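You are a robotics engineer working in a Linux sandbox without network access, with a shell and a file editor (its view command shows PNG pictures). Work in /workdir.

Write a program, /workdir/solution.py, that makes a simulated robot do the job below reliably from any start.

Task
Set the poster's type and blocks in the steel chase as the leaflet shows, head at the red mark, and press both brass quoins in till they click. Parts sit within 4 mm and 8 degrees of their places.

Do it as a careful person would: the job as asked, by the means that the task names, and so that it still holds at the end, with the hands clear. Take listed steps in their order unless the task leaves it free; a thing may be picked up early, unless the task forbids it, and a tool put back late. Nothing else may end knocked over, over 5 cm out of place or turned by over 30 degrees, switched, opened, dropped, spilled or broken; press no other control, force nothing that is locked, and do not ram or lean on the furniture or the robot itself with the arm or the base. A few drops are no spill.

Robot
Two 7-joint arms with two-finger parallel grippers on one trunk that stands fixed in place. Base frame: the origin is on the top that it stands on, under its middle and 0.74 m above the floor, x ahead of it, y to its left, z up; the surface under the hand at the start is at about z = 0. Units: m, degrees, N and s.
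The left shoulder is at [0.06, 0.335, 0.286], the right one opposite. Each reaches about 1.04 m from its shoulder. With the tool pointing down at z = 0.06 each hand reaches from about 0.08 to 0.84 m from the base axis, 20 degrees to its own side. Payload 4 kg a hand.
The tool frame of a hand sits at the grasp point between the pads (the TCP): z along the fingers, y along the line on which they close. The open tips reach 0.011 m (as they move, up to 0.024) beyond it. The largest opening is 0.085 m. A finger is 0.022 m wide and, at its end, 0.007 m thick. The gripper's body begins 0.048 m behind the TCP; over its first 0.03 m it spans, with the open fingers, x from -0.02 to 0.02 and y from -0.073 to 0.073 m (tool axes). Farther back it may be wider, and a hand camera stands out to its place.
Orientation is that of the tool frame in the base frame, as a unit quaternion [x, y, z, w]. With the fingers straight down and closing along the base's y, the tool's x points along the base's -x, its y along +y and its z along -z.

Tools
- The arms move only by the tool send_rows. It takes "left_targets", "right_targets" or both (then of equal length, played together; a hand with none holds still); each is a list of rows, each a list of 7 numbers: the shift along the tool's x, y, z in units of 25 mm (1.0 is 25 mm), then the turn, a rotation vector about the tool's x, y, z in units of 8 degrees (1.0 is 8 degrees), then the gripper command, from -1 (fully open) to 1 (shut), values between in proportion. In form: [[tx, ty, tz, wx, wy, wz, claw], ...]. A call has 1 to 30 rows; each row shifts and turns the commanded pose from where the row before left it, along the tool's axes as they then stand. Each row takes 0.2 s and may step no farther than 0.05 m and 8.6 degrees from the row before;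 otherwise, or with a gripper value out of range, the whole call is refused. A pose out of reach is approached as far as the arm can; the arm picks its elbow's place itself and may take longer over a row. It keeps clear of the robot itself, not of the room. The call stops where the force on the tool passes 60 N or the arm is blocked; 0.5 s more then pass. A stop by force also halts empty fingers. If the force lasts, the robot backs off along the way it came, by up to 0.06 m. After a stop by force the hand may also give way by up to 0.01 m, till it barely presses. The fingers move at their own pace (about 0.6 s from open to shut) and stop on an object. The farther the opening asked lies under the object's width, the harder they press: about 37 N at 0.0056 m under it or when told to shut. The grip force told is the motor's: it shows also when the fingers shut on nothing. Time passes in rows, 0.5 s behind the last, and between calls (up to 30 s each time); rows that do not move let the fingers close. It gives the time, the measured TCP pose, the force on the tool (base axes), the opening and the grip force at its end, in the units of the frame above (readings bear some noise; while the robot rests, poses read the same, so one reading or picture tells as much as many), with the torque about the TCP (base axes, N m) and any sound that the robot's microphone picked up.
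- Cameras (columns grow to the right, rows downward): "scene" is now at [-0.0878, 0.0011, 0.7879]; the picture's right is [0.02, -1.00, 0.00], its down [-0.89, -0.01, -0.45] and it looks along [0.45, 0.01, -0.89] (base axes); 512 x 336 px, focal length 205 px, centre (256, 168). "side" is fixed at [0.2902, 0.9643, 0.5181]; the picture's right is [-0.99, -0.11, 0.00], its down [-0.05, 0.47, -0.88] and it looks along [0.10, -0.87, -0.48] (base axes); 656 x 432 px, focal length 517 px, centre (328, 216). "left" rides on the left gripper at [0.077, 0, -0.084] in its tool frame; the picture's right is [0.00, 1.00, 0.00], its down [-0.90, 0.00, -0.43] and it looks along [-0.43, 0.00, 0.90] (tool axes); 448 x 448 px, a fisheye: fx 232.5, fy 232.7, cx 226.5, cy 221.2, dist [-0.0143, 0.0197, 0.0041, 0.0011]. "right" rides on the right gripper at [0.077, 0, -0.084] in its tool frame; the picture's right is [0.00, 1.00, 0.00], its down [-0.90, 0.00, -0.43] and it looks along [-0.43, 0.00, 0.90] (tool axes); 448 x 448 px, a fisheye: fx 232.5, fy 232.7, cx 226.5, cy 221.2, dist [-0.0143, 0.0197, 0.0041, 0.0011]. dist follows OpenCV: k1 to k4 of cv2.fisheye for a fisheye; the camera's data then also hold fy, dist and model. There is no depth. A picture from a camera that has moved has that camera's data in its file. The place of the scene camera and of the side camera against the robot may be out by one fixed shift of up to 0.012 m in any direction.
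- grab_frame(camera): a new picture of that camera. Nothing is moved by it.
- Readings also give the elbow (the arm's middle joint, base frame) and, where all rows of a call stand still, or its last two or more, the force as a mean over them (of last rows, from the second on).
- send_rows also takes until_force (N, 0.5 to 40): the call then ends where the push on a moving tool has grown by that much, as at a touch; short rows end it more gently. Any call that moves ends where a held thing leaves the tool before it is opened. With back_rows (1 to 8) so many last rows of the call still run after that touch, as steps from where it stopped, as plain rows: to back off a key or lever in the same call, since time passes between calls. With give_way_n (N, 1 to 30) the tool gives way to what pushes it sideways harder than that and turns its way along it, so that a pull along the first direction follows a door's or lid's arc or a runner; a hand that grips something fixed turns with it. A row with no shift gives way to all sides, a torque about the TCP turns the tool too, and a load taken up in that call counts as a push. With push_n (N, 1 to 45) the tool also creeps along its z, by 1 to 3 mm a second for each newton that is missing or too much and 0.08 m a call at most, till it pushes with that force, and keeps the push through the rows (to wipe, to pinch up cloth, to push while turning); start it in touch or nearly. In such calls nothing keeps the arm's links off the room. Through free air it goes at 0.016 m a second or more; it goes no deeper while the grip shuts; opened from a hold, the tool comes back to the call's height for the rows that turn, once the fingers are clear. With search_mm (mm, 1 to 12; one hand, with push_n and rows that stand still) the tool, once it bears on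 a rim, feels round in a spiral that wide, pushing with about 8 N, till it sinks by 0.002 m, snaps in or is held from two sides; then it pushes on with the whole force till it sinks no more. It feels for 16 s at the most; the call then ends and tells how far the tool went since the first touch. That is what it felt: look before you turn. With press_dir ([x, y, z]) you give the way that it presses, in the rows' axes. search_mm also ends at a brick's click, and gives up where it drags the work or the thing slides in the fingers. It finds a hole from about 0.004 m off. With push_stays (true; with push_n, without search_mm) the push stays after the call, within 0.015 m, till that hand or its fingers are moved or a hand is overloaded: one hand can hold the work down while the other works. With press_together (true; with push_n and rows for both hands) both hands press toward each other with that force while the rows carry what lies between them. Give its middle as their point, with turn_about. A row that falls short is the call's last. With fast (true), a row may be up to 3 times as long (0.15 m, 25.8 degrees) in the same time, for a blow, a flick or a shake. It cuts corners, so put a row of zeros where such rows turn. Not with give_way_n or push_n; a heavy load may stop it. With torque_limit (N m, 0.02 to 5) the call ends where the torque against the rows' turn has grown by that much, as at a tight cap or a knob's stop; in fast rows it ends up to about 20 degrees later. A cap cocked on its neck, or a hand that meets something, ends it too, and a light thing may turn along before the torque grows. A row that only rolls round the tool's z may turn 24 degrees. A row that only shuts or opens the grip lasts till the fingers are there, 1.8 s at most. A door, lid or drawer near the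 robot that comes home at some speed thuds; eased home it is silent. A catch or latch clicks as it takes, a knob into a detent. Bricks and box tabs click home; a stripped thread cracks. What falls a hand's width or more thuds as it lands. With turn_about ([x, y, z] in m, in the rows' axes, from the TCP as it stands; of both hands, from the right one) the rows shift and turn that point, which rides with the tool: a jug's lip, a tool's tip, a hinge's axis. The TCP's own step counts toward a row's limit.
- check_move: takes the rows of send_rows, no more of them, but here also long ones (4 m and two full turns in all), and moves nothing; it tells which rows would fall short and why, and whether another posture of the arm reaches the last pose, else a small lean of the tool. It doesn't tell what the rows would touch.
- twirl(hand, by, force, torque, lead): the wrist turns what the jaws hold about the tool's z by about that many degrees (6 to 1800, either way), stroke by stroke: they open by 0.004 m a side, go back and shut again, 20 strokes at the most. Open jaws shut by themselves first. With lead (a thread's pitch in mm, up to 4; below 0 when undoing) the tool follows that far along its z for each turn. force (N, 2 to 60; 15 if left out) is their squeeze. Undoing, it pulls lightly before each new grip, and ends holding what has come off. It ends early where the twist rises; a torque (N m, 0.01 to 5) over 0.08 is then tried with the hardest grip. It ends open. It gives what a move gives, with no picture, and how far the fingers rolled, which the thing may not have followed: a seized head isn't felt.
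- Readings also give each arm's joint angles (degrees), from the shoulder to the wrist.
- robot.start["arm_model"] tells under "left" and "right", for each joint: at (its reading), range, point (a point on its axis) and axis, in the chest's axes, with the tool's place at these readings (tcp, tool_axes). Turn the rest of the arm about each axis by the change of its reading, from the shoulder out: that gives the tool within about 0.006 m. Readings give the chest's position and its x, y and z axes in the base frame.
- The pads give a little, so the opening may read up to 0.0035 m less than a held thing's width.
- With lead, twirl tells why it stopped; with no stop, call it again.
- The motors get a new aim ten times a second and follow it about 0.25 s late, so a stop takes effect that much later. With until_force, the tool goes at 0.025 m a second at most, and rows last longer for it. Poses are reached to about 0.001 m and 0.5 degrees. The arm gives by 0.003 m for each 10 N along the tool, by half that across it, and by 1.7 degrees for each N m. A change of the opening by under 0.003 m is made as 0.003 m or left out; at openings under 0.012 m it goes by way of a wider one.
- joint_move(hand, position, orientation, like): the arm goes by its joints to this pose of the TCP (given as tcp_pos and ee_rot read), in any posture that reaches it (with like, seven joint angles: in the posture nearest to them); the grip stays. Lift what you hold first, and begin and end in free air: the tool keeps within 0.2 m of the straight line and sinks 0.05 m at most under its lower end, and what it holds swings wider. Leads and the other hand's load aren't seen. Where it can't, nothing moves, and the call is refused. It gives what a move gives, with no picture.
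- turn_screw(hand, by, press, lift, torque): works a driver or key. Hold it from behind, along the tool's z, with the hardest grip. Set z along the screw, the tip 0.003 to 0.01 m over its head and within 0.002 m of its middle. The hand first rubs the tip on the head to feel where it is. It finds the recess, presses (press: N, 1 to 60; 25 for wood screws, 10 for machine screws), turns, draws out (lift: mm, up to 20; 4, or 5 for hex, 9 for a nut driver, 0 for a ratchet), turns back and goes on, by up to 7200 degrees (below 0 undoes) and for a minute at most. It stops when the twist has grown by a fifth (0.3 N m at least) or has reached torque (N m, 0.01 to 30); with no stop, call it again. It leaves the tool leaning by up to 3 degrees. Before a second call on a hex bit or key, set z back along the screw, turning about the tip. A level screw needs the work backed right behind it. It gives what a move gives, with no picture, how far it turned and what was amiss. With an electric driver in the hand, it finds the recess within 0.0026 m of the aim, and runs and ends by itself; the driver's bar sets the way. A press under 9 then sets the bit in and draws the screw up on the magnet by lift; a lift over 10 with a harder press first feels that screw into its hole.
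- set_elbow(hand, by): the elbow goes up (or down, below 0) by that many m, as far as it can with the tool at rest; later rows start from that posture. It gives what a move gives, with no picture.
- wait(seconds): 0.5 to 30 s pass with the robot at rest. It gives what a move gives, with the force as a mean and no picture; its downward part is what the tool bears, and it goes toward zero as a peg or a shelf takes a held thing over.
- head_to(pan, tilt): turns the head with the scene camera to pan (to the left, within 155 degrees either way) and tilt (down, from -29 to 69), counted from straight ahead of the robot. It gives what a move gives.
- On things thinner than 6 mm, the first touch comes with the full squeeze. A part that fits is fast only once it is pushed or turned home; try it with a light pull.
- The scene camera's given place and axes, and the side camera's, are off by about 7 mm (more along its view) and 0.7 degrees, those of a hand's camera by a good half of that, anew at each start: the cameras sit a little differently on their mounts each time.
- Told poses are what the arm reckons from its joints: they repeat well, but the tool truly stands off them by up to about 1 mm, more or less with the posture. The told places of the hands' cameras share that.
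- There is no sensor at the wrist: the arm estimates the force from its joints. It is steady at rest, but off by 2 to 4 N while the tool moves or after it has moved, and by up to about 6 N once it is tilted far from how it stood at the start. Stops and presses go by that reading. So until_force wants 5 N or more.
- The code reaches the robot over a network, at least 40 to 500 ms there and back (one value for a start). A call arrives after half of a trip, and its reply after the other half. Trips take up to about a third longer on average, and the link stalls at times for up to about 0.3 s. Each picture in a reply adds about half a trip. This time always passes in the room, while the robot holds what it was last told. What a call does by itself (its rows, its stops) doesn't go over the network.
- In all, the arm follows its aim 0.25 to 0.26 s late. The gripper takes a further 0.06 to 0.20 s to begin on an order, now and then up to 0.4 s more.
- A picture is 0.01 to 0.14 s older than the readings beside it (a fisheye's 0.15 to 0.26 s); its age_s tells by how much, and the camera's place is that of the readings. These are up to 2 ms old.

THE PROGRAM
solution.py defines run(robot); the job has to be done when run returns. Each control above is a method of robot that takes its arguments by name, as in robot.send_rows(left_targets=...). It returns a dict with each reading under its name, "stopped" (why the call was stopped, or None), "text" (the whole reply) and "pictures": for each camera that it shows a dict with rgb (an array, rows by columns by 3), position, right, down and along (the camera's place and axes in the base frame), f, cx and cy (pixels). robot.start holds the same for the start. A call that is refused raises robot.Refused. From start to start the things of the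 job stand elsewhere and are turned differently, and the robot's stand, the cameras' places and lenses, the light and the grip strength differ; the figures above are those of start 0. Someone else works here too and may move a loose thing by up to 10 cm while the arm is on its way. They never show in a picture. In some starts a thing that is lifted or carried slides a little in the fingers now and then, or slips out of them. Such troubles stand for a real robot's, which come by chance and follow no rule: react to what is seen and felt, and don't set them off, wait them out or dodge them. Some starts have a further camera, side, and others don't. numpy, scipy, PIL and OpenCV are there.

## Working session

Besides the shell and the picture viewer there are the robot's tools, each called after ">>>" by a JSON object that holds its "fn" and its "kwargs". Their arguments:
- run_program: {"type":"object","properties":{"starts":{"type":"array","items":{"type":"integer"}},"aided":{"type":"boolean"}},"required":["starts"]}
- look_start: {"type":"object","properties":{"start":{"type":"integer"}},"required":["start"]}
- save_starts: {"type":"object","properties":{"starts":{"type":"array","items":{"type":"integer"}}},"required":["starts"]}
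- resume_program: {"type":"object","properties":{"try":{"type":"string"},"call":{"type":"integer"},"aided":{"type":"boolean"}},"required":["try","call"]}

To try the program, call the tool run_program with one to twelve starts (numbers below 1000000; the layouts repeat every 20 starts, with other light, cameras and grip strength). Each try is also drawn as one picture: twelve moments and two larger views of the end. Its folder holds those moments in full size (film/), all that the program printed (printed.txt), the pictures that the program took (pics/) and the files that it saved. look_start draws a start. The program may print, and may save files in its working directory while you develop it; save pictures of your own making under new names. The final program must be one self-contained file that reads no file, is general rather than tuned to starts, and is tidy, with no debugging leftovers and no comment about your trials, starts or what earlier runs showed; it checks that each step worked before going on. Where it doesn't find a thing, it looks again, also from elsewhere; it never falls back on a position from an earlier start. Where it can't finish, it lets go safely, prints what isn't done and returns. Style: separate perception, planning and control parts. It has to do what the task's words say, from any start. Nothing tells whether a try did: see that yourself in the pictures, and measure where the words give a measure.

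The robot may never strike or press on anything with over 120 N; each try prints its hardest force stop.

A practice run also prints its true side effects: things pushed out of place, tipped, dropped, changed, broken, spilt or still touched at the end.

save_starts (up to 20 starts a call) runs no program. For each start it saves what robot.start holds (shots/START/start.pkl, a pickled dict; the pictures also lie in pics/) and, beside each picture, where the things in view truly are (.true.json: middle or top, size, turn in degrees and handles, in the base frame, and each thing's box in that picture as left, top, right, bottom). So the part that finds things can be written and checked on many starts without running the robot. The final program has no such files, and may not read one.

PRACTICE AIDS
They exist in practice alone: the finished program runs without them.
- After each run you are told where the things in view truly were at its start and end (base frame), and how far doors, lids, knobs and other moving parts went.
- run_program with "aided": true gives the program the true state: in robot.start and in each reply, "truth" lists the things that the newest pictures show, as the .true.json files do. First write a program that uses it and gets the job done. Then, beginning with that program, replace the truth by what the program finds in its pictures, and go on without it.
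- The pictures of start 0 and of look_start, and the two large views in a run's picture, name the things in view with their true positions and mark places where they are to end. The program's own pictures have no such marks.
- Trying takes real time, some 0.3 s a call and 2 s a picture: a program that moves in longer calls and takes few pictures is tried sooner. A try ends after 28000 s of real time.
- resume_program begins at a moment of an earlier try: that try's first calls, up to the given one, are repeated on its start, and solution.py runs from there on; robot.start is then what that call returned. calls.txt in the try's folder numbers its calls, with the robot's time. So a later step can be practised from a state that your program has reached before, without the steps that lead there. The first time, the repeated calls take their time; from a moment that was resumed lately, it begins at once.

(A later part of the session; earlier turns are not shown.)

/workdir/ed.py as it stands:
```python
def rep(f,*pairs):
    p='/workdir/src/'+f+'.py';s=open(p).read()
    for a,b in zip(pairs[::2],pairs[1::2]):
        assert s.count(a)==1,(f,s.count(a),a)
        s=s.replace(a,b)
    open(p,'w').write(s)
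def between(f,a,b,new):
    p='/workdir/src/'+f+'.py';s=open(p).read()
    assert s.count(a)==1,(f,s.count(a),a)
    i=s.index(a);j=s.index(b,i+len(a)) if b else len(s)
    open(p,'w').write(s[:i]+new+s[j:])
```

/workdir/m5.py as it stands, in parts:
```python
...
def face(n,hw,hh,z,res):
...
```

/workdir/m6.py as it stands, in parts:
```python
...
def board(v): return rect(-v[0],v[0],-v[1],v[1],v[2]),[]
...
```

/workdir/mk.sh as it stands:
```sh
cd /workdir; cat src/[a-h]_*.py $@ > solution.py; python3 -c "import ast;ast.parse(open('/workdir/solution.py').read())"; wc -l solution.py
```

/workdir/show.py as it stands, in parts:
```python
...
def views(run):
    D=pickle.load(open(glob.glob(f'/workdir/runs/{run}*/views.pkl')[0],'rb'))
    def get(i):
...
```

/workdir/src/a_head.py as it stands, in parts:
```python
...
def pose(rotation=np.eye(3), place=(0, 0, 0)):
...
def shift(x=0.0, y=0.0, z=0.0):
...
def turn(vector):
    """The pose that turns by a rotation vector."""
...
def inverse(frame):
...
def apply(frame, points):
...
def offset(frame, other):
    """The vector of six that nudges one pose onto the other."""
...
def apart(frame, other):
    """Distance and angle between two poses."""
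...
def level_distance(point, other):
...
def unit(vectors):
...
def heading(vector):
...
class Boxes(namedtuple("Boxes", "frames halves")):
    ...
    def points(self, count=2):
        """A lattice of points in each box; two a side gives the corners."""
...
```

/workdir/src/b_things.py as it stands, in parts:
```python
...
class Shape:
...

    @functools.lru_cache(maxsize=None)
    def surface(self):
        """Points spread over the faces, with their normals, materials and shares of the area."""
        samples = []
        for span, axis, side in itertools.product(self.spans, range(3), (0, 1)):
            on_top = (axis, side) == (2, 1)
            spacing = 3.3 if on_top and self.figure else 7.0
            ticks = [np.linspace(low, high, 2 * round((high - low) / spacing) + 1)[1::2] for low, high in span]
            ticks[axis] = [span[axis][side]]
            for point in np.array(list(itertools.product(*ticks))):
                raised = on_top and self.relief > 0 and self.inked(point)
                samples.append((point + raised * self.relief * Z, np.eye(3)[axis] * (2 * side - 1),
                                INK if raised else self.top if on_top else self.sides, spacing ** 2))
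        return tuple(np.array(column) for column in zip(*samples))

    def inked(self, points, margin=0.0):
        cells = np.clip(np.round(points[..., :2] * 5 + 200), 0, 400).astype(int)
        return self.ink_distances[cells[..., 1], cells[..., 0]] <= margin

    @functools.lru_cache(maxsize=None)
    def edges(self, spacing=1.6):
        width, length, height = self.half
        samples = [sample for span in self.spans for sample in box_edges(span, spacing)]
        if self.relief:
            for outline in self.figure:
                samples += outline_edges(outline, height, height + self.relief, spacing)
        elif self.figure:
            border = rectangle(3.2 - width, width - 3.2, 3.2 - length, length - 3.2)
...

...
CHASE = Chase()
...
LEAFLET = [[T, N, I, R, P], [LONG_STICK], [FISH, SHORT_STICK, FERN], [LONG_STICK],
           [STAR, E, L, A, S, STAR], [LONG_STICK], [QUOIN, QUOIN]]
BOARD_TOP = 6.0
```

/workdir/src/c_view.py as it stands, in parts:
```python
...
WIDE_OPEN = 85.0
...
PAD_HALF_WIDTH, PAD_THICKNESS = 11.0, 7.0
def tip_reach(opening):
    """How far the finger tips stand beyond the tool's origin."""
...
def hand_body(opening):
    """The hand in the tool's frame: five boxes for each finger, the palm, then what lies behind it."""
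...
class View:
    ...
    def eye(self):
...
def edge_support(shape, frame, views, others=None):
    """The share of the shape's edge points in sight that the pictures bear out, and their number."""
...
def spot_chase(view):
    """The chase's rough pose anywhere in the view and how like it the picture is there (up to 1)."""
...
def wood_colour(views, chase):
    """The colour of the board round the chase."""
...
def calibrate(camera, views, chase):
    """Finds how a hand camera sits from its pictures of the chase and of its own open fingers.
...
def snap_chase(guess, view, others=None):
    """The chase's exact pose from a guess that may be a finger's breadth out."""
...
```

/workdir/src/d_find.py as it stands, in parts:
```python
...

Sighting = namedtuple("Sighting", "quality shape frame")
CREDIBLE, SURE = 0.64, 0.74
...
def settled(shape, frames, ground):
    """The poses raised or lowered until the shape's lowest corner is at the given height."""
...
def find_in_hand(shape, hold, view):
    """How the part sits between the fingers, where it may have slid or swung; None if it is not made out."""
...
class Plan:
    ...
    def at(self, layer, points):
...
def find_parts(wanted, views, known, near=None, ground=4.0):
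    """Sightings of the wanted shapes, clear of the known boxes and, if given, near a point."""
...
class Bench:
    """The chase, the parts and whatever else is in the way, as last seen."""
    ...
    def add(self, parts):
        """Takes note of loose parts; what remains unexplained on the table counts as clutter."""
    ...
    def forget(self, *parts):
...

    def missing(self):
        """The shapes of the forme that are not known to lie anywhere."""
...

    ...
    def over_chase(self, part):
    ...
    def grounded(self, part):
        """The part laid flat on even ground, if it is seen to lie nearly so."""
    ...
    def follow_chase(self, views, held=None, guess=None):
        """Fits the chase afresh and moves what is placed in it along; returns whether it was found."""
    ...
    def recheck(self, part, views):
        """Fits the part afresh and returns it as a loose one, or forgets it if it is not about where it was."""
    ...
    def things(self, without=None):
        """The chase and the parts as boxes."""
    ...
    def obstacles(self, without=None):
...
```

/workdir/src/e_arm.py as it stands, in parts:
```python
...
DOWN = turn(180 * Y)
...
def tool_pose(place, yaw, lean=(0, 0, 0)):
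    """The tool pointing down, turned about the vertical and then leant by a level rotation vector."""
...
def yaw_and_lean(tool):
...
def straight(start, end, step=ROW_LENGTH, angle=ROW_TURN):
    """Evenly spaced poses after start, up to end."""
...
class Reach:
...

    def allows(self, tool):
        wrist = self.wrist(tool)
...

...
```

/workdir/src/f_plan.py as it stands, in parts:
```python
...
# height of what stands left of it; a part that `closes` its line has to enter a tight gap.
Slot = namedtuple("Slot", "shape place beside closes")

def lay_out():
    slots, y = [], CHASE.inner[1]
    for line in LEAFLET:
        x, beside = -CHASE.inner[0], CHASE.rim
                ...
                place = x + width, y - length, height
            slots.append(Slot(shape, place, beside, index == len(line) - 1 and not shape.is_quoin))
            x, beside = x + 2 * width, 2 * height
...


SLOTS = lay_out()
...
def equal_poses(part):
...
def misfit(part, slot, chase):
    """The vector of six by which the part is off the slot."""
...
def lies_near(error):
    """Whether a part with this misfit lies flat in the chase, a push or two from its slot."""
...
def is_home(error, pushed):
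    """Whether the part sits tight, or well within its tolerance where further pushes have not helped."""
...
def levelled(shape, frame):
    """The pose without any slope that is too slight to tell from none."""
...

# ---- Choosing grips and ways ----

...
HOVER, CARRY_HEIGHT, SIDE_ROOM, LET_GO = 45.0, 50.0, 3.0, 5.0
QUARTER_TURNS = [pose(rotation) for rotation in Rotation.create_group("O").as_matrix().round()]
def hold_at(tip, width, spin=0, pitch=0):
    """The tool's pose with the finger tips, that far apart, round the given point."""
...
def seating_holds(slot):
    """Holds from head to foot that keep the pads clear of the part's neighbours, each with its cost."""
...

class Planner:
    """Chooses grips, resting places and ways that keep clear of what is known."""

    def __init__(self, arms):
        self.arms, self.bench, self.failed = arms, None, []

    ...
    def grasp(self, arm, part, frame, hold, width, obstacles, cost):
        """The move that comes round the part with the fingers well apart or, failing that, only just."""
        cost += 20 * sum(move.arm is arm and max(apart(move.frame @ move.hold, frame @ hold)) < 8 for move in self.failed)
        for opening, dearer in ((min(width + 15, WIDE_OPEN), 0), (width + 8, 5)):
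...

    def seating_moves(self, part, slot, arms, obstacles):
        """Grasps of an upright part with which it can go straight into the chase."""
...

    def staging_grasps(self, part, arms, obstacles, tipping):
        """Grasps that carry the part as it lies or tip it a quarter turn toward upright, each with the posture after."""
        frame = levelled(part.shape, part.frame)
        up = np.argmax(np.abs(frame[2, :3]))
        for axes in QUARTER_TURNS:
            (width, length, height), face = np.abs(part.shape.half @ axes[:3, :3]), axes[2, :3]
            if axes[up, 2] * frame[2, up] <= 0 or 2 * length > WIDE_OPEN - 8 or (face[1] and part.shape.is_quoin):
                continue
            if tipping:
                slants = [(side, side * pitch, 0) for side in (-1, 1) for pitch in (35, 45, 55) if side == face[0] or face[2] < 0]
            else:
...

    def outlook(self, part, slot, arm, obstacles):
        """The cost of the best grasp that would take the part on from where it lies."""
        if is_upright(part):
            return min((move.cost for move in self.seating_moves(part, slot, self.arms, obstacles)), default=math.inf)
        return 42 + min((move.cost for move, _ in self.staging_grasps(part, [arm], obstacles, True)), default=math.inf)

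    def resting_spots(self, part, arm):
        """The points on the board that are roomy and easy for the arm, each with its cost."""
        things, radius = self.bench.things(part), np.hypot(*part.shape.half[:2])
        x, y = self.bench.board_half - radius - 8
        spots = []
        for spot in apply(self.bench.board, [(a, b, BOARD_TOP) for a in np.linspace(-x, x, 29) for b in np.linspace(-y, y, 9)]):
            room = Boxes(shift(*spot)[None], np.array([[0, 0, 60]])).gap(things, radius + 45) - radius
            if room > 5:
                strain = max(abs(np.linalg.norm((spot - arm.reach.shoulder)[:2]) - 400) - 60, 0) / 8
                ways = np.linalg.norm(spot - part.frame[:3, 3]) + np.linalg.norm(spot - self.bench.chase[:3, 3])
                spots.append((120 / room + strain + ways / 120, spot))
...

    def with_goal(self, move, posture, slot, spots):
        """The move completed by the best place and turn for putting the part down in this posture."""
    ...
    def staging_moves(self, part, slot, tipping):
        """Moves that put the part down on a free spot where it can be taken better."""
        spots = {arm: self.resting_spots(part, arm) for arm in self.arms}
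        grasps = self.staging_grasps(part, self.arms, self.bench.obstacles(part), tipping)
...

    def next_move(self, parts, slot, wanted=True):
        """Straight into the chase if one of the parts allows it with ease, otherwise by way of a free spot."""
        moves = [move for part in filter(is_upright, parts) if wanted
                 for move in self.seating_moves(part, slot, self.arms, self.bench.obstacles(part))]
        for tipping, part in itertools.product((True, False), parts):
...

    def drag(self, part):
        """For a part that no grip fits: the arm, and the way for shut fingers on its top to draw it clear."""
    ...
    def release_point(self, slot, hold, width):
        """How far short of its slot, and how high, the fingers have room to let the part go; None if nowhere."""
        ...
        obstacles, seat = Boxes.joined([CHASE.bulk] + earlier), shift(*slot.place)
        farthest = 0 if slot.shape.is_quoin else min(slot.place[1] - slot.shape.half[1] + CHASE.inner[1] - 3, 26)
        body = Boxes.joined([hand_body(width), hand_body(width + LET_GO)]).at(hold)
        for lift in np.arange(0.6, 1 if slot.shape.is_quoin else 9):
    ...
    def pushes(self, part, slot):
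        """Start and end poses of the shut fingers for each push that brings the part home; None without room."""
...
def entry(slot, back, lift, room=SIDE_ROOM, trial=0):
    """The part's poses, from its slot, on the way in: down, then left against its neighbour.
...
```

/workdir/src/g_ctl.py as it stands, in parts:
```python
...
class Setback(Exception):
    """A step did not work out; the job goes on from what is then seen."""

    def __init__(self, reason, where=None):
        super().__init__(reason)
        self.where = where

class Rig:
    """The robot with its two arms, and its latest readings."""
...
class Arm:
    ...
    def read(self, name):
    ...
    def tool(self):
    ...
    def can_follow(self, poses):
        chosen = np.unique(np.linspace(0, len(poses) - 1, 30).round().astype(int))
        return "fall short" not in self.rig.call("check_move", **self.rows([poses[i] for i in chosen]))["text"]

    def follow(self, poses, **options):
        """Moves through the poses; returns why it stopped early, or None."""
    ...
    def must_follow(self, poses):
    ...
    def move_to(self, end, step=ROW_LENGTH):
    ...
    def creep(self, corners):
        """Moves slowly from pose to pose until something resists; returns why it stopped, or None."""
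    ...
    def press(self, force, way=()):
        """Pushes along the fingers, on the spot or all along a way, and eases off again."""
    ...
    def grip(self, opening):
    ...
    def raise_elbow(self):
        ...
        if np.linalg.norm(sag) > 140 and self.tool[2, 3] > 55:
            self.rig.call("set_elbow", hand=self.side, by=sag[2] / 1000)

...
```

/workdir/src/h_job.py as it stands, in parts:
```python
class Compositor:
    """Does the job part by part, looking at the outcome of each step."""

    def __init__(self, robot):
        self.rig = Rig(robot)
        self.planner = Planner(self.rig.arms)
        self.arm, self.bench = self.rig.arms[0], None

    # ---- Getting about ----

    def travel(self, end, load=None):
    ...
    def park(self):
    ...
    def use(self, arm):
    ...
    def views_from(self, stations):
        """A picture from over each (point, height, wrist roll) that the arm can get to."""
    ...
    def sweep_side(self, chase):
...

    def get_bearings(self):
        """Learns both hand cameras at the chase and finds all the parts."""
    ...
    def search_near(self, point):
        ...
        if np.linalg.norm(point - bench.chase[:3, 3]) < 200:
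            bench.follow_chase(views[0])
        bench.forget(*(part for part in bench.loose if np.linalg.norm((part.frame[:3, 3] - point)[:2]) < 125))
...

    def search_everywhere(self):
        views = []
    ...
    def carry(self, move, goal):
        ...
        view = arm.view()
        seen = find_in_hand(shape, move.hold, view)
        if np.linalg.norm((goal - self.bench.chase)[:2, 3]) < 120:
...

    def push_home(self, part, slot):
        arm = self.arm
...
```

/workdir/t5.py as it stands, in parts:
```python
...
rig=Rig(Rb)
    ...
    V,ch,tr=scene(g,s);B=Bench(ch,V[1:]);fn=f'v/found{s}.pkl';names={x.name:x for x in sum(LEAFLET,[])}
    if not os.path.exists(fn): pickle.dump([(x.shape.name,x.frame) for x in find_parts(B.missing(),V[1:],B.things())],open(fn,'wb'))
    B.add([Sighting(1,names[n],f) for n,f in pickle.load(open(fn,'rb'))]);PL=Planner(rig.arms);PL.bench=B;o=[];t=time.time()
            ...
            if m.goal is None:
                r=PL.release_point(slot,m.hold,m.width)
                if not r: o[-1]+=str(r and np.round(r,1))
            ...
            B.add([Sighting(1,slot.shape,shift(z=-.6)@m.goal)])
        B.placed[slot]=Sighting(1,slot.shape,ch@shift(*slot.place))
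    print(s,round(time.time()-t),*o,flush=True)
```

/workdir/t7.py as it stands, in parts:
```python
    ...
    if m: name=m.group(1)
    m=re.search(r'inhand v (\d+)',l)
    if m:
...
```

```bash
cd /workdir; cat > /tmp/d.py <<'E'
import sys
sys.argv=['t5.py','27']
sys.path.insert(0,'/workdir')
src=open('/workdir/t5.py').read().replace("        B.placed[slot]=Sighting","        if slot is not SLOTS[-1]: B.placed[slot]=Sighting")
exec(src)
p=B.loose[0];print(np.round(p.frame,1),ch[:3,3],B.board[:3,3],B.board_half)
gs=sorted(PL.staging_grasps(p,PL.arms,B.obstacles(p),True),key=lambda e:e[0].cost)
print([(m.arm.side,round(m.cost)) for m,_ in gs])
for m,po in gs[:4]:
    sp=PL.resting_spots(p,m.arm);r=PL.with_goal(m,po,slot,sp);print(r.cost,r.goal is not None and np.round(r.goal[2],1))
print([(round(c),np.round(s)) for c,s in sp])
E
python3 /tmp/d.py
```

```text
27 4 T:l7/13 N:l4 I:r11 R:l9 P:l5 long:r8 fish:l19/17 shor:r12 fern:r11/14 long:r5 star:l10 E:l4 L:l3 A:l5 S:l5 star:l9 long:r9 quoi:r57> quoi:r33/45> quoi:r5 quoi:r63/5> quoi:r55> quoi:r55> quoi:r55>
[[  -0.9    0.    -0.5  428.2]
 [  -0.5    0.     0.9 -324.7]
 [   0.     1.     0.    14.8]
 [   0.     0.     0.     1. ]] [ 385.98086676 -137.19424772   10.1463321 ] [ 369.99996948 -121.            0.        ] [441.         150.00003052]
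[('right', 6), ('right', 10)]
inf False
inf False
[(4, array([ 428., -325.,    6.])), (5, array([ 457., -296.,    6.])), (5, array([ 428., -354.,    6.])), (5, array([ 399., -296.,    6.])), (5, array([ 486., -325.,    6.])), (5, array([ 486., -354.,    6.])), (5, array([ 399., -354.,    6.])), (5, array([ 457., -383.,    6.])), (6, array([ 428., -412.,    6.])), (6, array([ 457., -412.,    6.])), (6, array([ 428., -441.,    6.])), (6, array([ 457., -441.,    6.]))]
```

```bash
cd /workdir; cat > /tmp/e.py <<'E'
import sys; sys.path.insert(0,'/workdir')
from ed import *
rep('f_plan','self.failed = arms','self.tried = arms','for move in self.failed','for move in self.tried')
between('f_plan','    def staging_grasps','    def outlook','''    def staging_grasps(self, part, arms, obstacles, tipping):
        """Grasps for putting the part down elsewhere, each with the posture that it then has."""
        frame = levelled(part.shape, part.frame)
        up = np.argmax(np.abs(frame[2, :3]))
        for cost, hold, width, posture in staging_holds(part.shape, up, np.sign(frame[2, up]), tipping):
            for arm in arms:
                for move in self.grasp(arm, part, frame, hold, width, obstacles, cost):
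                    yield move, posture

''')
rep('f_plan','class Planner:','''@functools.lru_cache(maxsize=None)
def staging_holds(shape, up, sign, tipping):
    """Holds that carry a part as it lies, with one of its axes up, or tip it a quarter turn toward upright."""
    holds = []
    for axes in QUARTER_TURNS:
        (width, length, height), face = np.abs(shape.half @ axes[:3, :3]), axes[2, :3]
        if axes[up, 2] * sign <= 0 or 2 * length > WIDE_OPEN - 8 or (face[1] and shape.is_quoin):
            continue
        if tipping:
            slants = [(side, side * pitch, 0) for side in (-1, 1) for pitch in (35, 45, 55)
                      if side == face[0] or face[2] < 0]
        else:
            slants = [(0, pitch, 0) for pitch in (0, -15, 15, -30, 30, -42, 42)]
            slants += [(0, 0, -14), (0, 0, 14), (-1, 0, 0), (1, 0, 0)]
        for (side, pitch, askew), depth in itertools.product(slants, (11, 6)):
            lean = math.radians(abs(pitch))
            z = max(height - depth, PAD_HALF_WIDTH * math.sin(lean) + 2.2 - height)
            x = max(width - depth, PAD_HALF_WIDTH * math.cos(lean) + 2.2 - width) if tipping else 5 + width / 4
            hold = axes @ turn(askew * X) @ hold_at((side * x, 0, z), 2 * length, 0, pitch)
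            posture = turn(-90 * side * tipping * Y) @ inverse(axes)
            if hand_body(2 * length + 10).at(settled(shape, posture, 0) @ hold).points()[..., 2].min() > 0.4:
                cost = abs(pitch) / 10 + abs(askew) + 11 - depth + 6 * abs(side) * (not tipping)
                holds.append((cost, hold, 2 * length, posture))
    return holds


class Planner:''')
open('/workdir/src/h_job.py','w').write(open('/workdir/src/h_job.py').read().split('    def get_bearings')[0]+'''    def learn_camera(self, chase):
        """Calibrates the working hand's camera at the chase; returns the chase's pose and the pictures."""
        arm, side = self.arm, np.sign(self.arm.reach.shoulder[1])
        for higher in (0, 25, 50):
            views = self.views_from([(chase[:3, 3], height + higher, side * roll)
                                     for height, roll in ((250, -110), (165, -40), (210, 50))])
            if len(views) > 1:
                seen, match = spot_chase(views[0])
                chase = calibrate(arm.camera, views, seen if match > 0.7 else chase)
                arm.camera.wood = wood_colour(views, chase)
                if all(edge_support(CHASE, chase, [view])[0] > 0.55 for view in views):
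                    return chase, views
        raise Setback("the chase is not made out from close by")

    def get_bearings(self):
        """Learns both hand cameras and finds the chase and all the parts."""
        chase, views = self.find_chase(), []
        for arm in self.rig.arms[::-1]:
            self.use(arm)
            chase, close = self.learn_camera(chase)
            views += close + self.sweep_side(chase)
        self.bench = self.planner.bench = Bench(chase, views)
        self.bench.add(find_parts(self.bench.missing(), views, self.bench.things()))

    def check_chase(self, views, held=None):
        """Whether the chase is about where it was; if not, finds it again from higher up."""
        if self.bench.follow_chase(views, held):
            return True
        self.arm.follow(straight(self.arm.aim, shift(z=max(220 - self.arm.aim[2, 3], 10)) @ self.arm.aim))
        view = self.arm.view()
        guesses = (snap_chase(guess, view) for guess in (self.bench.chase, spot_chase(view)[0]))
        self.bench.follow_chase([view], guess=max(guesses, key=lambda guess: edge_support(CHASE, guess, [view])[0]))
        return False

    def search_near(self, point):
        """Looks from three sides and finds the loose parts round the point afresh."""
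        bench, roll = self.bench, np.clip(self.arm.roll, -90, 90)
        ways = apply(turn(47 * self.steps * Z), [(50, 0, 0), (-35, 55, 0), (-35, -55, 0)])
        views = self.views_from([(point + way, 215, roll) for way in ways])
        if len(views) < 2:
            return
        if level_distance(point, bench.chase[:3, 3]) < 160:
            self.check_chase(views)
        bench.forget(*(part for part in bench.loose if level_distance(part.frame[:3, 3], point) < 125))
        for ground in (4, 16, 28):
            if bench.missing():
                bench.add(find_parts(bench.missing(), views, bench.things(), point, ground))

    def search_everywhere(self):
        bench, views = self.bench, []
        middle = bench.chase @ turn(47 * self.steps * Z) @ shift(25)
        for arm in sorted(self.rig.arms, key=lambda arm: arm.parked):
            self.use(arm)
            views += self.views_from([(middle[:3, 3], 260, 0)]) + self.sweep_side(middle)
        bench.forget(*bench.loose)
        for ground in (4, 16, 28):
            bench.add(find_parts(bench.missing(), views, bench.things(), None, ground))

    def look_at(self, part, views):
        """Checks the part in the pictures; if it is gone, searches round its place and returns None."""
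        if self.bench.over_chase(part) and not self.check_chase(views):
            return None
        seen = self.bench.recheck(part, views)
        if not seen:
            self.search_near(part.frame[:3, 3])
        return seen

    def inspect(self, slot):
        """Looks at the part in this slot from the head's side and from the foot's."""
        arm, bench, views = self.arm, self.bench, []
        arm.asked_opening = WIDE_OPEN
        for aside in (25, -35):
            place = bench.placed[slot].frame[:3, 3] + aside * bench.chase[:3, 1] + 68 * Z
            self.travel(tool_pose(place, yaw_and_lean(arm.aim)[0]))
            views.append(arm.view())
        bench.loose.append(bench.placed.pop(slot))
        seen = self.look_at(bench.loose[-1], views)
        if seen and lies_near(misfit(seen, slot, bench.chase)):
            bench.place(seen, slot)

    # ---- Handling one part ----

    def pick(self, move):
        arm, grasp = self.arm, move.frame @ move.hold
        arm.move_to(grasp @ shift(z=-22))
        if arm.creep([grasp]) and apart(arm.tool, grasp)[0] > 2.5:
            raise Setback("the fingers met something")
        arm.grip(0)
        self.bench.forget(move.part)
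        if not -4.5 < arm.opening - move.width < 2:
            raise Setback("the grip is not as wide as the part")

    def carry(self, move, goal):
        """Brings the part over the goal; returns how it then sits in the fingers, and the picture."""
        shape, arm = move.part.shape, self.arm
        self.travel(settled(shape, goal, CARRY_HEIGHT) @ move.hold, shape.bulk.at(inverse(move.hold)))
        view = arm.view()
        if not arm.holding:
            raise Setback("the part slipped out")
        return find_in_hand(shape, move.hold, view), view

    def let_go(self, move, wider, ground):
        """Opens the fingers and draws the hand back; returns the part as it should now lie."""
        arm, shape = self.arm, move.part.shape
        frame = settled(shape, levelled(shape, arm.tool @ inverse(move.hold)), ground)
        arm.grip(move.width + wider)
        arm.move_to(arm.aim @ shift(z=-25), 13)
        return self.bench.grounded(Sighting(0, shape, frame))

    def put_down(self, move):
        hold, _ = self.carry(move, move.goal)
        move = move if hold is None else move._replace(hold=hold)
        self.arm.move_to(shift(z=25) @ move.goal @ move.hold)
        self.arm.creep([move.goal @ move.hold])
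        self.bench.add([self.let_go(move, 10, BOARD_TOP)])

    def press_in(self, seat, hold):
        """Presses the held quoin down till it clicks, trying a little to either side if it does not."""
        for along, force in ((0, 32), (0, 45), (2, 45), (-2, 45), (4, 45), (-4, 45)):
            self.arm.creep([seat @ shift(along, -0.6, height) @ hold for height in (4.5, 1)])
            if not self.arm.holding:
                raise Setback("the quoin slipped out")
            self.arm.press(force)
            if self.rig.clicked:
                return True
            self.arm.creep([shift(z=4.5) @ self.arm.aim])
        return self.rig.clicked

    def enter(self, move, slot, release, trial):
        """Takes the held part along its way into the chase; returns whether it got there."""
        arm, bench, seat = self.arm, self.bench, self.bench.chase @ shift(*slot.place)
        jutting = [misfit(part, other, bench.chase)[0] for other, part in bench.placed.items() if other.line == slot.line]
        room = SIDE_ROOM + max(jutting + [0]) + trial
        way = [seat @ step @ move.hold for step in entry(slot, *release, room, trial)]
        arm.move_to(shift(z=8) @ way[0])
        if arm.creep(way) and apart(arm.tool, way[-1])[0] > 3.5:
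            return False
        return self.press_in(seat, move.hold) if slot.shape.is_quoin else True

    def set_in(self, move, slot):
        """Sets the held part down in the chase or, if it will not go in, on a free spot."""
        bench, planner, shape = self.bench, self.planner, slot.shape
        release = planner.release_point(slot, move.hold, move.width)
        for trial in range(3):
            hold, view = self.carry(move, bench.chase @ shift(*slot.place) @ entry(slot, *(release or (0, 0)))[0])
            move = move if hold is None else move._replace(hold=hold)
            release = planner.release_point(slot, move.hold, move.width)
            if not release or hold is None:
                break
            held = shape.bulk.at(self.arm.tool @ inverse(hold))
            if self.check_chase([view], held) and self.enter(move, slot, release, trial):
                part = self.let_go(move, LET_GO, bench.chase[2, 3])
                return bench.place(part._replace(quality=float(shape.is_quoin)), slot)
        else:
            bench.doubt_last_line()
        move = planner.with_goal(move, np.eye(4), slot, planner.resting_spots(move.part, move.arm))
        if move.goal is None:
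            raise Setback("there is no free spot")
        return self.put_down(move)

    def push_home(self, slot):
        arm, bench = self.arm, self.bench
        strokes = self.planner.pushes(bench.placed[slot], slot)
        self.pushed[slot] += 1
        if self.pushed[slot] > 5:
            self.pushed[slot] = 0
            return self.fetch(slot, [bench.unplace(slot)])
        arm.grip(0)
        for start, end in strokes or []:
            spin = min((np.eye(4), turn(180 * Z)),
                       key=lambda each: (not arm.reach.allows(start @ each), apart(arm.aim, start @ each)[1]))
            self.travel(shift(z=14) @ start @ spin)
            if not arm.creep([start @ spin, end @ spin]) or apart(arm.tool, end @ spin)[0] < 7:
                bench.placed[slot] = Sighting(0, slot.shape, bench.chase @ shift(*slot.place))
            away = shift(*3 * unit((start - end)[:3, 3])) @ arm.aim
            arm.must_follow([away] + straight(away, shift(z=25) @ away))
        bench.placed[slot] = bench.placed[slot]._replace(quality=0)
        return None

    def drag_clear(self, part):
        plan = self.planner.drag(part)
        if plan:
            arm, start, end = plan
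            self.use(arm)
            arm.grip(0)
            self.travel(shift(z=12) @ start)
            arm.creep([start])
            arm.press(7, straight(arm.aim, end @ inverse(start) @ arm.aim, 2))
            arm.move_to(shift(z=25) @ arm.aim)
        self.search_near(part.frame[:3, 3])

    def fetch(self, slot, parts, wanted=True):
        """Takes one of the parts into the slot, or a stage nearer to it."""
        move = self.planner.next_move(parts, slot, wanted)
        if not move:
            return self.drag_clear(parts[0])
        self.planner.tried.append(move)
        self.use(move.arm)
        self.arm.asked_opening = move.opening
        self.travel(move.frame @ move.hold @ shift(z=-HOVER))
        part = self.look_at(move.part, [self.arm.view()])
        if not part:
            return None
        frame = min(equal_poses(part), key=lambda each: apart(each, move.frame)[1])
        move = move._replace(part=part, frame=levelled(part.shape, frame))
        if apart(move.frame @ move.hold, self.arm.aim)[1] > 15:
            return None
        self.rig.clicked = False
        self.pick(move)
        return self.set_in(move, slot) if move.goal is None else self.put_down(move)

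    # ---- The job ----

    def is_done(self, slot):
        part = self.bench and self.bench.placed.get(slot)
        return bool(part and part.quality) and (
            slot.shape.is_quoin or is_home(misfit(part, slot, self.bench.chase), self.pushed[slot]))

    def advance(self, slot):
        """Takes the one step that brings this slot nearer to being filled."""
        bench = self.bench
        if slot in bench.placed:
            part = bench.placed[slot]
            released = not self.pushed[slot] and not is_home(misfit(part, slot, bench.chase), 0)
            return self.push_home(slot) if part.quality or released else self.inspect(slot)
        strays = [part for part in bench.loose if bench.over_chase(part)]
        parts = [part for part in strays or bench.loose if part.shape is slot.shape]
        for part in parts:
            if lies_near(misfit(part, slot, bench.chase)) and (
                    self.rig.clicked if slot.shape.is_quoin else self.planner.pushes(part, slot)):
                return bench.place(part, slot)
        if parts:
            return self.fetch(slot, parts)
        if strays:
            return self.fetch(next(each for each in SLOTS if each.shape is strays[0].shape), strays[:1], False)
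        return self.search_everywhere()

    def let_go_safely(self):
        """Lowers anything held till it rests, opens the fingers and lifts the hand."""
        arm = self.arm
        if arm.holding:
            arm.creep([shift(z=min(tip_reach(arm.opening) + 8 - arm.aim[2, 3], 0)) @ arm.aim])
        arm.grip(min(arm.opening + 8, WIDE_OPEN))
        arm.follow(straight(arm.aim, shift(z=40) @ arm.aim))

    def work(self):
        self.get_bearings()
        upset = None
        for self.steps in range(MOST_STEPS):
            slot = next((each for each in SLOTS if not self.is_done(each)), None)
            if slot is None:
                return
            self.efforts[slot] += 1
            if self.efforts[slot] > MOST_STEPS_A_PART:
                raise Setback(f"the {slot.shape.name} would not go in")
            try:
                if upset is None:
                    self.advance(slot)
                else:
                    where, upset = upset, None
                    self.search_near(where)
            except Setback:
                upset = self.arm.tool[:3, 3]
                self.let_go_safely()

    def finish(self):
        """Takes the hand away and returns the slots that are not filled."""
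        try:
            self.let_go_safely()
            self.park()
        except Setback as setback:
            print("The hand could not be parked:", setback)
        return [slot for slot in SLOTS if not self.is_done(slot)]


def run(robot):
    compositor = Compositor(robot)
    try:
        compositor.work()
    except Setback as setback:
        print("Stopped:", setback)
    left = compositor.finish()
    if left:
        print("Not set:", ", ".join(slot.shape.name for slot in left))
    else:
        print("The forme is set and both quoins have clicked.")
''')
rep('h_job','class Compositor:','MOST_STEPS, MOST_STEPS_A_PART = 220, 30\n\n\nclass Compositor:',
'''self.rig.arms[0], None
''','''self.rig.arms[0], None
        self.steps, self.efforts, self.pushed = 0, Counter(), Counter()
''')
between('g_ctl','''
    def __init__(self, reason, where=None):''','class Rig','\n\n')
rep('f_plan','"shape place beside closes"','"shape line place beside closes"','for line in LEAFLET:','for number, line in enumerate(LEAFLET):','Slot(shape, place,','Slot(shape, number, place,')
rep('d_find','    def missing(self):','''    def place(self, part, slot):
        self.forget(part)
        self.placed[slot] = part

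    def unplace(self, slot):
        self.loose.append(self.placed.pop(slot))
        return self.loose[-1]

    def doubt_last_line(self):
        """Marks the parts of the latest line as unseen, so that they are looked at again."""
        last = max((slot.line for slot in self.placed), default=None)
        self.placed.update({slot: part._replace(quality=0) for slot, part in self.placed.items() if slot.line == last})

    def missing(self):''','''Sighting = namedtuple''','''# A part and how well it was seen (up to 1); zero marks one that is only expected to lie there.
Sighting = namedtuple''')
rep('h_job','''        bench.loose.append(bench.placed.pop(slot))
        seen = self.look_at(bench.loose[-1], views)''','''        seen = self.look_at(bench.unplace(slot), views)''')
E
python3 /tmp/e.py; cat > src/z_dev.py <<'E'


# DEV
import sys, time, pickle, traceback
_LOG = open('log.txt', 'w', buffering=1); _VIEWS = []; _C = []
def _p(*a): print(f"{_C[0].rig.reading['clock']:.0f}" if _C else '', *a, file=_LOG)
def _r(a, n=1): return np.round(np.asarray(a, float), n).tolist()
def _wrap(owner, name, show):
    f = owner[name] if isinstance(owner, dict) else getattr(owner, name)
    def g(*a, **k):
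        r = f(*a, **k); show(r, *a, **k); return r
    owner.__setitem__(name, g) if isinstance(owner, dict) else setattr(owner, name, g)
def _pre(owner, name, show):
    f = getattr(owner, name)
    def g(*a, **k):
        show(*a, **k); return f(*a, **k)
    setattr(owner, name, g)
_N = [0]
def _call(r, rig, control, **k):
    _N[0] += 1
    if r.get('stopped') or r.get('heard'): _p('  #', _N[0], control, (r.get('stopped') or '')[:75], 'HEARD '+str(r['heard']) if r.get('heard') else '')
    if control == 'set_elbow': _p('  elbow', round(k['by'], 3))
    if control == 'check_move' and 'fall short' in r['text']: _p('  check', r['text'][:130].replace('\n', ' '))
_wrap(Rig, 'call', _call)
def _state():
    b = _C[0].bench if _C else None
    return b and dict(chase=b.chase, loose=[(x.quality, x.shape.name, x.frame) for x in b.loose], placed=[(SLOTS.index(s), x.quality, x.shape.name, x.frame) for s, x in b.placed.items()],
                      arm=_C[0].arm.side, pushed={SLOTS.index(s): n for s, n in _C[0].pushed.items()})
def _view(r, v, picture, camera, limbs, tool=None, opening=85):
    _VIEWS.append(dict(picture=dict(picture), limbs=limbs, tool=tool, opening=opening, camera=camera.__dict__, call=_N[0], state=_state(), truth=_C[0].rig.reading.get('truth')))
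_wrap(View, '__init__', _view)
_wrap(Compositor, '__init__', lambda r, c, robot: _C.append(c))
_wrap(globals(), 'find_parts', lambda r, w, *a: _p('find v', len(_VIEWS) - 1, len(r), 'of', len(w), [(x.shape.name, round(float(x.quality), 2), _r(x.frame[:3, 3], 0), _r(x.frame[2, 2])) for x in sorted(r, key=lambda x: x.quality)[:3]]))
_Q = [0]
_wrap(globals(), 'examine', lambda r, *a: _Q.append(round(float(r.quality), 2)))
_wrap(globals(), 'find_in_hand', lambda r, s, h, v: _p('  inhand v', len(_VIEWS) - 1, 'LOST' if r is None else (_r(edge_support(s, v.tool @ inverse(r), [v])[0], 2), _r(offset(inverse(h), inverse(r))))))
_wrap(Bench, 'recheck', lambda r, b, p, v: _p('  recheck' if len(v) == 1 else '  inspect', 'v', len(_VIEWS) - 1, p.shape.name, (round(float(r.quality), 2), _r(offset(p.frame, r.frame))) if r else ('LOST', _Q[-2:])))
_wrap(Bench, 'follow_chase', lambda r, b, v, *a, **k: _p('  chase', _r(b.chase[:3, 3]), _r(heading(b.chase[:3, 0]), 2), _r(edge_support(CHASE, b.chase, v, b.things())[0], 2), '' if r else 'LOST'))
_wrap(Compositor, 'learn_camera', lambda r, c, ch: _p('cal', _r(r[0][:3, 3]), _r(offset(np.eye(4), c.arm.camera.error)), [_r(edge_support(CHASE, r[0], [v])[0], 2) for v in r[1]]))
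_pre(Compositor, 'pick', lambda c, m: _p('PICK #', _N[0], m.part.shape.name, m.arm.side, 'cost', _r(m.cost), 'at', _r(m.frame[:3, 3], 0), 'lean', _r(np.linalg.norm(yaw_and_lean(m.frame @ m.hold)[1]), 0), 'roll', _r(m.arm.roll, 0), 'goal', m.goal is not None and _r(m.goal[:3, 3], 0)))
_wrap(Compositor, 'pick', lambda r, c, m: _p('  width', _r(c.arm.opening - m.width), 'err', _r(offset(m.frame @ m.hold, c.arm.tool))))
_wrap(Arm, 'creep', lambda r, a, cs, *x, **k: _p('  creep', _r(offset(cs[-1], a.tool)[:3]), 'F', _r(a.read('force'), 0)))
_wrap(Arm, 'press', lambda r, a, f, *x: _p('  press', f, _r(a.tool[:3, 3]), 'F', _r(a.read('force'), 0), a.rig.clicked))
_wrap(Compositor, 'enter', lambda r, c, m, s, rel, t: r or _p('CAUGHT #', _N[0], s.shape.name, _r(rel)))
_wrap(Planner, 'release_point', lambda r, p, s, *a: r or _p('NOROOM', s.shape.name))
_wrap(Planner, 'pushes', lambda r, p, x, s: r or _p('NOPUSH', s.shape.name))
_pre(Compositor, 'drag_clear', lambda c, p: _p('DRAG #', _N[0], p.shape.name))
_pre(Compositor, 'search_everywhere', lambda c: _p('EVERYWHERE #', _N[0], [s.name for s in c.bench.missing()]))
Setback.__init__ = lambda s, reason: _p('SETBACK #', _N[0], reason[:90])
_pre(Compositor, 'push_home', lambda c, s: _p('  push', c.pushed[s], 'from', _r(misfit(c.bench.placed[s], s, c.bench.chase))))
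_wrap(Compositor, 'advance', lambda r, c, s: c.is_done(s) and _p('SEATED #', _N[0], s.shape.name, _r(misfit(c.bench.placed[s], s, c.bench.chase)), 'steps', c.efforts[s], 'cpu', round(time.process_time())))
_run = run
def run(robot):
    try: _run(robot)
    except Exception: traceback.print_exc(file=_LOG); traceback.print_exc()
    finally:
        pickle.dump(_VIEWS, open('views.pkl', 'wb'))
        c = _C[0]
        if c.bench:
            b = c.bench
            pickle.dump(dict(cams={a.side: a.camera.__dict__ for a in c.rig.arms}, board=b.board, board_half=b.board_half, fixtures=tuple(b.fixtures), explained=np.packbits(b.explained)), open('bench.pkl', 'wb'))
E
sh mk.sh src/z_dev.py; (python3 t5.py 27 20 21 23 24 25 > o1.txt 2>&1 & python3 t5.py 38 26 30 35 36 39 > o2.txt 2>&1; wait); cat o1.txt o2.txt | sed 's/ [A-Za-z]*:[lr][0-9]\b//g'
```

```text
1875 solution.py
27 4/13 I:r11 fish:l19/17 shor:r12 fern:r11/14 star:l10 quoi:r57> quoi:r33/45> quoi:r63/5> quoi:r55> quoi:r55> quoi:r55>
20 3/4 I:l11 R:l25/30> fish:l13 shor:l13/10 A:l11 S:r10 star:l12/10 quoi:r62> quoi:r32/45> quoi:r58> quoi:r31/45>
21 2 N:l13/14 I:l23/27> shor:r27/15> A:l13/14 star:l10 quoi:r40/45> quoi:r60/9> quoi:r33/45>
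23 2 R:l27/31> shor:l15/6 A:l12 S:r11 star:l11/10 quoi:r42/45> quoi:r99/13> quoi:r31/35>
24 1 I:r16 R:r16 fish:l19 shor:r10 fern:l10/2/13 A:l12 star:r24/15> quoi:r36/45> quoi:r38/46>
25 3 R:r20/5 fish:l12 shor:r25> fern:r13/14 A:r11 star:l64> star:l35/35> quoi:r36/45> quoi:r59> quoi:r35/35>
38 4 T:l11 I:r13 R:r14/14 P:l10 fish:r12/14 shor:r11/14 fern:l21/4 star:l18/5> quoi:r36/45> quoi:r65> quoi:r58> quoi:r57> quoi:r57>
26 1 T:l11/13 I:r17 fish:l15 shor:r14/8 star:l10 E:l12 star:l18/15> quoi:r39/36> quoi:r35/45>
30 2 T:l11 I:r12 R:r13 fish:l19/14 shor:r28/34> fern:l10/3 S:l13/15> quoi:r37/35> quoi:r34/45>
35 3 T:l11/12 I:l21/30> R:r11 fish:l14 shor:l42/18> fern:l13/4 E:l12 L:l13> S:r10/14 star:l65> star:l33/35> quoi:l44/45> quoi:r42/35>
36 2 T:l12 I:l69/30> I:l34/35> R:r12 fish:r15/14/2 star:l11 quoi:r45/45> quoi:r58> quoi:r33/35>
39 2 I:l26/42> P:l13 fish:l15/5 shor:l30/6> L:r11 star:l12/1 quoi:l29/45> quoi:r65/13> quoi:r31/35>Traceback (most recent call last):
  File "/tmp/e.py", line 328, in <module>
    rep('h_job','class Compositor:','MOST_STEPS, MOST_STEPS_A_PART = 220, 30\n\n\nclass Compositor:',
    ~~~^^^^^^^^^^^^^^^^^^^^^^^^^^^^^^^^^^^^^^^^^^^^^^^^^^^^^^^^^^^^^^^^^^^^^^^^^^^^^^^^^^^^^^^^^^^^^^
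    '''self.rig.arms[0], None
    ^^^^^^^^^^^^^^^^^^^^^^^^^
    ''','''self.rig.arms[0], None
    ^^^^^^^^^^^^^^^^^^^^^^^^^^^^^
            self.steps, self.efforts, self.pushed = 0, Counter(), Counter()
            ^^^^^^^^^^^^^^^^^^^^^^^^^^^^^^^^^^^^^^^^^^^^^^^^^^^^^^^^^^^^^^^
    ''')
    ^^^^
  File "/workdir/ed.py", line 4, in rep
    assert s.count(a)==1,(f,s.count(a),a)
           ^^^^^^^^^^^^^
AssertionError: ('h_job', 0, 'class Compositor:')
```

```bash
cd /workdir; python3 - <<'E'
old=open('runs/012_start20/solution.py').read()
head=old[old.index('class Compositor:'):old.index('    def get_bearings')]
body=open('src/h_job.py').read()
open('src/h_job.py','w').write(head+body)
e=open('/tmp/e.py').read()
exec("import sys; sys.path.insert(0,'/workdir')\nfrom ed import *\n"+e[e.index("rep('h_job','class Compositor:'"):])
E
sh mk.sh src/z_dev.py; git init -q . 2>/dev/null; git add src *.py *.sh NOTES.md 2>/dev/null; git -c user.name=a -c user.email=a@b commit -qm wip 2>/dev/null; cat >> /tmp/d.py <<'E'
m,po=gs[0]
print(np.round(m.hold,2),np.round(po,1))
for yaw in range(0,360,24):
    goal=settled(p.shape,shift(*sp[0][1])@turn(yaw*Z)@po,6.6);t=goal@m.hold
    print(yaw,m.arm.reach.allows(t),m.arm.reach.allows(t@shift(z=-45)),round(m.arm.reach.roll(t)),round(PL.room(hand_body(m.width+10).at(t),B.obstacles(p)),1))
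E
python3 /tmp/d.py | tail -24
```

```text
1947 solution.py
inf False
[(4, array([ 428., -325.,    6.])), (5, array([ 457., -296.,    6.])), (5, array([ 428., -354.,    6.])), (5, array([ 399., -296.,    6.])), (5, array([ 486., -325.,    6.])), (5, array([ 486., -354.,    6.])), (5, array([ 399., -354.,    6.])), (5, array([ 457., -383.,    6.])), (6, array([ 428., -412.,    6.])), (6, array([ 457., -412.,    6.])), (6, array([ 428., -441.,    6.])), (6, array([ 457., -441.,    6.]))]
[[ 0.   -1.    0.    0.  ]
 [-0.57  0.   -0.82 17.28]
 [ 0.82  0.   -0.57 16.55]
 [ 0.    0.    0.    1.  ]] [[ 0.  1. -0.  0.]
 [-1.  0.  0.  0.]
 [ 0.  0.  1.  0.]
 [ 0.  0.  0.  1.]]
0 False False -179 -49.3
24 False False 171 -97.1
48 True True 163 -39.2
72 True True 161 -0.2
96 False True 166 -0.1
120 False False -177 -0.1
144 False False -148 3.9
168 False False -133 -26.6
192 False False 135 -29.1
216 False False 144 3.9
240 False False 174 3.9
264 False True -167 3.9
288 True True -161 3.9
312 True True -163 3.9
336 False False -169 3.9
```

```bash
cd /workdir; cat > /tmp/e.py <<'E'
import sys; sys.path.insert(0,'/workdir')
from ed import *
between('f_plan','    def seating_moves','    def staging_grasps','''    def seaters(self, slot):
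        """The arms that can bring a part to the slot, each with a cost, a hold and that hold's width."""
        seat = self.bench.chase @ shift(*slot.place)
        for arm, (cost, hold, width) in itertools.product(self.arms, seating_holds(slot)):
            if all(arm.reach.allows(seat @ shift(0, -back) @ hold) for back in (0, farthest_back(slot))):
                yield arm, cost + (arm.reach.roll(seat @ hold) / 85) ** 4, hold, width

    def seating_moves(self, part, slot, obstacles):
        """Grasps of an upright part with which it can go straight into the chase."""
        seat = self.bench.chase @ shift(*slot.place)
        for (arm, cost, hold, width), frame in itertools.product(self.seaters(slot), equal_poses(part)):
            effort = cost + np.sum(np.divide(apart(frame, seat), (100, 60)))
            yield from self.grasp(arm, part, levelled(part.shape, frame), hold, width, obstacles, effort)

    def handiest(self, tools):
        """The arm that best gets to these poses, and the poses, turned half round if that suits it."""
        options = [(arm, [tool @ turn(spin * Z) for tool in tools]) for arm in self.arms for spin in (0, 180)]
        return min(options, key=lambda each: (not all(map(each[0].reach.allows, each[1])), each[0].parked,
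                                              apart(each[0].aim, each[1][0])[1]))

''')
rep('f_plan','self.seating_moves(part, slot, self.arms, obstacles)','self.seating_moves(part, slot, obstacles)',
'self.seating_moves(part, slot, self.arms, self.bench','self.seating_moves(part, slot, self.bench',
'''        farthest = 0 if slot.shape.is_quoin else min(slot.place[1] - slot.shape.half[1] + CHASE.inner[1] - 3, 26)
''','''        farthest = farthest_back(slot)
''','# ---- Choosing grips','''def farthest_back(slot):
    """How far short of its slot a part may be set down."""
    return 0 if slot.shape.is_quoin else min(slot.place[1] - slot.shape.half[1] + CHASE.inner[1] - 3, 26)


# ---- Choosing grips''','def resting_spots(self, part, arm)','def resting_spots(self, part, slot, arm)','self.resting_spots(part, arm)','self.resting_spots(part, slot, arm)',
'''        spots = []
''','''        spots, next_arms = [], {seater[0] for seater in self.seaters(slot)} or {arm}
''','''                strain = max(abs(np.linalg.norm((spot - arm.reach.shoulder)[:2]) - 400) - 60, 0) / 8
''','''                strain = (arm.reach.strain(spot) + min(other.reach.strain(spot) for other in next_arms)) / 2
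''','that are roomy and easy for the arm,','that are roomy and easy to reach,')
rep('e_arm','    def allows(self','''    def strain(self, point):
        """A cost for working at a point that is awkwardly near or far."""
        return (max(abs(level_distance(point, self.shoulder) - 400) - 50, 0) / 30) ** 2

    def allows(self''')
rep('h_job','planner.resting_spots(move.part, move.arm)','planner.resting_spots(move.part, slot, move.arm)')
between('h_job','        arm, bench, views = self.arm, self.bench, []','        seen = self.look_at(bench.unplace','''        bench, views = self.bench, []
        middle = shift(*bench.placed[slot].frame[:3, 3]) @ pose(bench.chase[:3, :3])
        arm, tools = self.planner.handiest([middle @ shift(0, aside, 68) @ DOWN for aside in (25, -35)])
        self.use(arm)
        arm.asked_opening = WIDE_OPEN
        for tool in tools:
            self.travel(tool)
            views.append(arm.view())
''')
between('h_job','    def push_home','    def drag_clear','''    def push_home(self, slot):
        bench, part = self.bench, self.bench.placed[slot]
        self.pushed[slot] += 1
        for stroke in self.planner.pushes(part, slot) or []:
            arm, (start, end) = self.planner.handiest(stroke)
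            self.use(arm)
            arm.grip(0)
            self.travel(shift(z=14) @ start)
            arm.creep([start, end])
            moved = apart(arm.tool, end)[0] < 7
            bench.placed[slot] = Sighting(0, slot.shape, bench.chase @ shift(*slot.place) if moved else part.frame)
            away = shift(*3 * unit((start - end)[:3, 3])) @ arm.aim
            arm.must_follow([away] + straight(away, shift(z=25) @ away))

''')
rep('h_job','''        if slot in bench.placed:
''','''        if slot in bench.placed and self.pushed[slot] > 4:
            return self.fetch(slot, [bench.unplace(slot)])
        if slot in bench.placed:
''','''        self.rig.clicked = False
''','''        self.rig.clicked, self.pushed[slot] = False, 0
''')
E
python3 /tmp/e.py; sh mk.sh src/z_dev.py; (python3 t5.py 27 20 21 23 24 25 > o1.txt 2>&1 & python3 t5.py 38 26 30 35 36 39 > o2.txt 2>&1; wait); cat o1.txt o2.txt | sed 's/ [A-Za-z]*:[lr]1\?[0-9]\(\/[0-9]*\)\? /  /g;s/ [A-Za-z]*:[lr]1\?[0-9]\(\/[0-9]*\)\? /  /g;s/  */ /g'
```

```text
1965 solution.py
27 2 quoi:r58> quoi:r34/45> quoi:r63/5> quoi:r32/35> quoi:r5
20 3 R:l24/42> quoi:r63> quoi:r36/45> quoi:r58> quoi:r32/45> quoi:r5
21 2 I:l23/27> shor:r27/15> quoi:r40/45> quoi:r60/9> quoi:r32/45> quoi:r5
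23 2 R:l27/31> quoi:r42/45> quoi:r99/13> quoi:r31/35> quoi:r4
24 1 star:r24/15> quoi:r37/35> quoi:r39/36> quoi:r5
25 3 R:r20/5 shor:r24> star:l64> star:l35/35> quoi:r37/35> quoi:r59> quoi:r35/45> quoi:r5
38 2 fern:l21/4 star:l18/5> quoi:r36/35> quoi:r64> quoi:r35/35> quoi:r5
26 1 star:l17/15> quoi:r39/36> quoi:r35/35> quoi:r5
30 2 shor:r27/34> S:l13/15> quoi:r37/35> quoi:r34/45> quoi:r5
35 3 I:l21/30> shor:l35/18> L:l13> star:l65> star:l34/35> quoi:l41/45> quoi:r43/35> quoi:r5
36 2 I:l69/30> I:l36/35> quoi:r44/45> quoi:r58> quoi:r33/35> quoi:r5
39 2 I:l26/42> shor:l30/6> quoi:l29/45> quoi:r65/13> quoi:r32/45> quoi:r5
```

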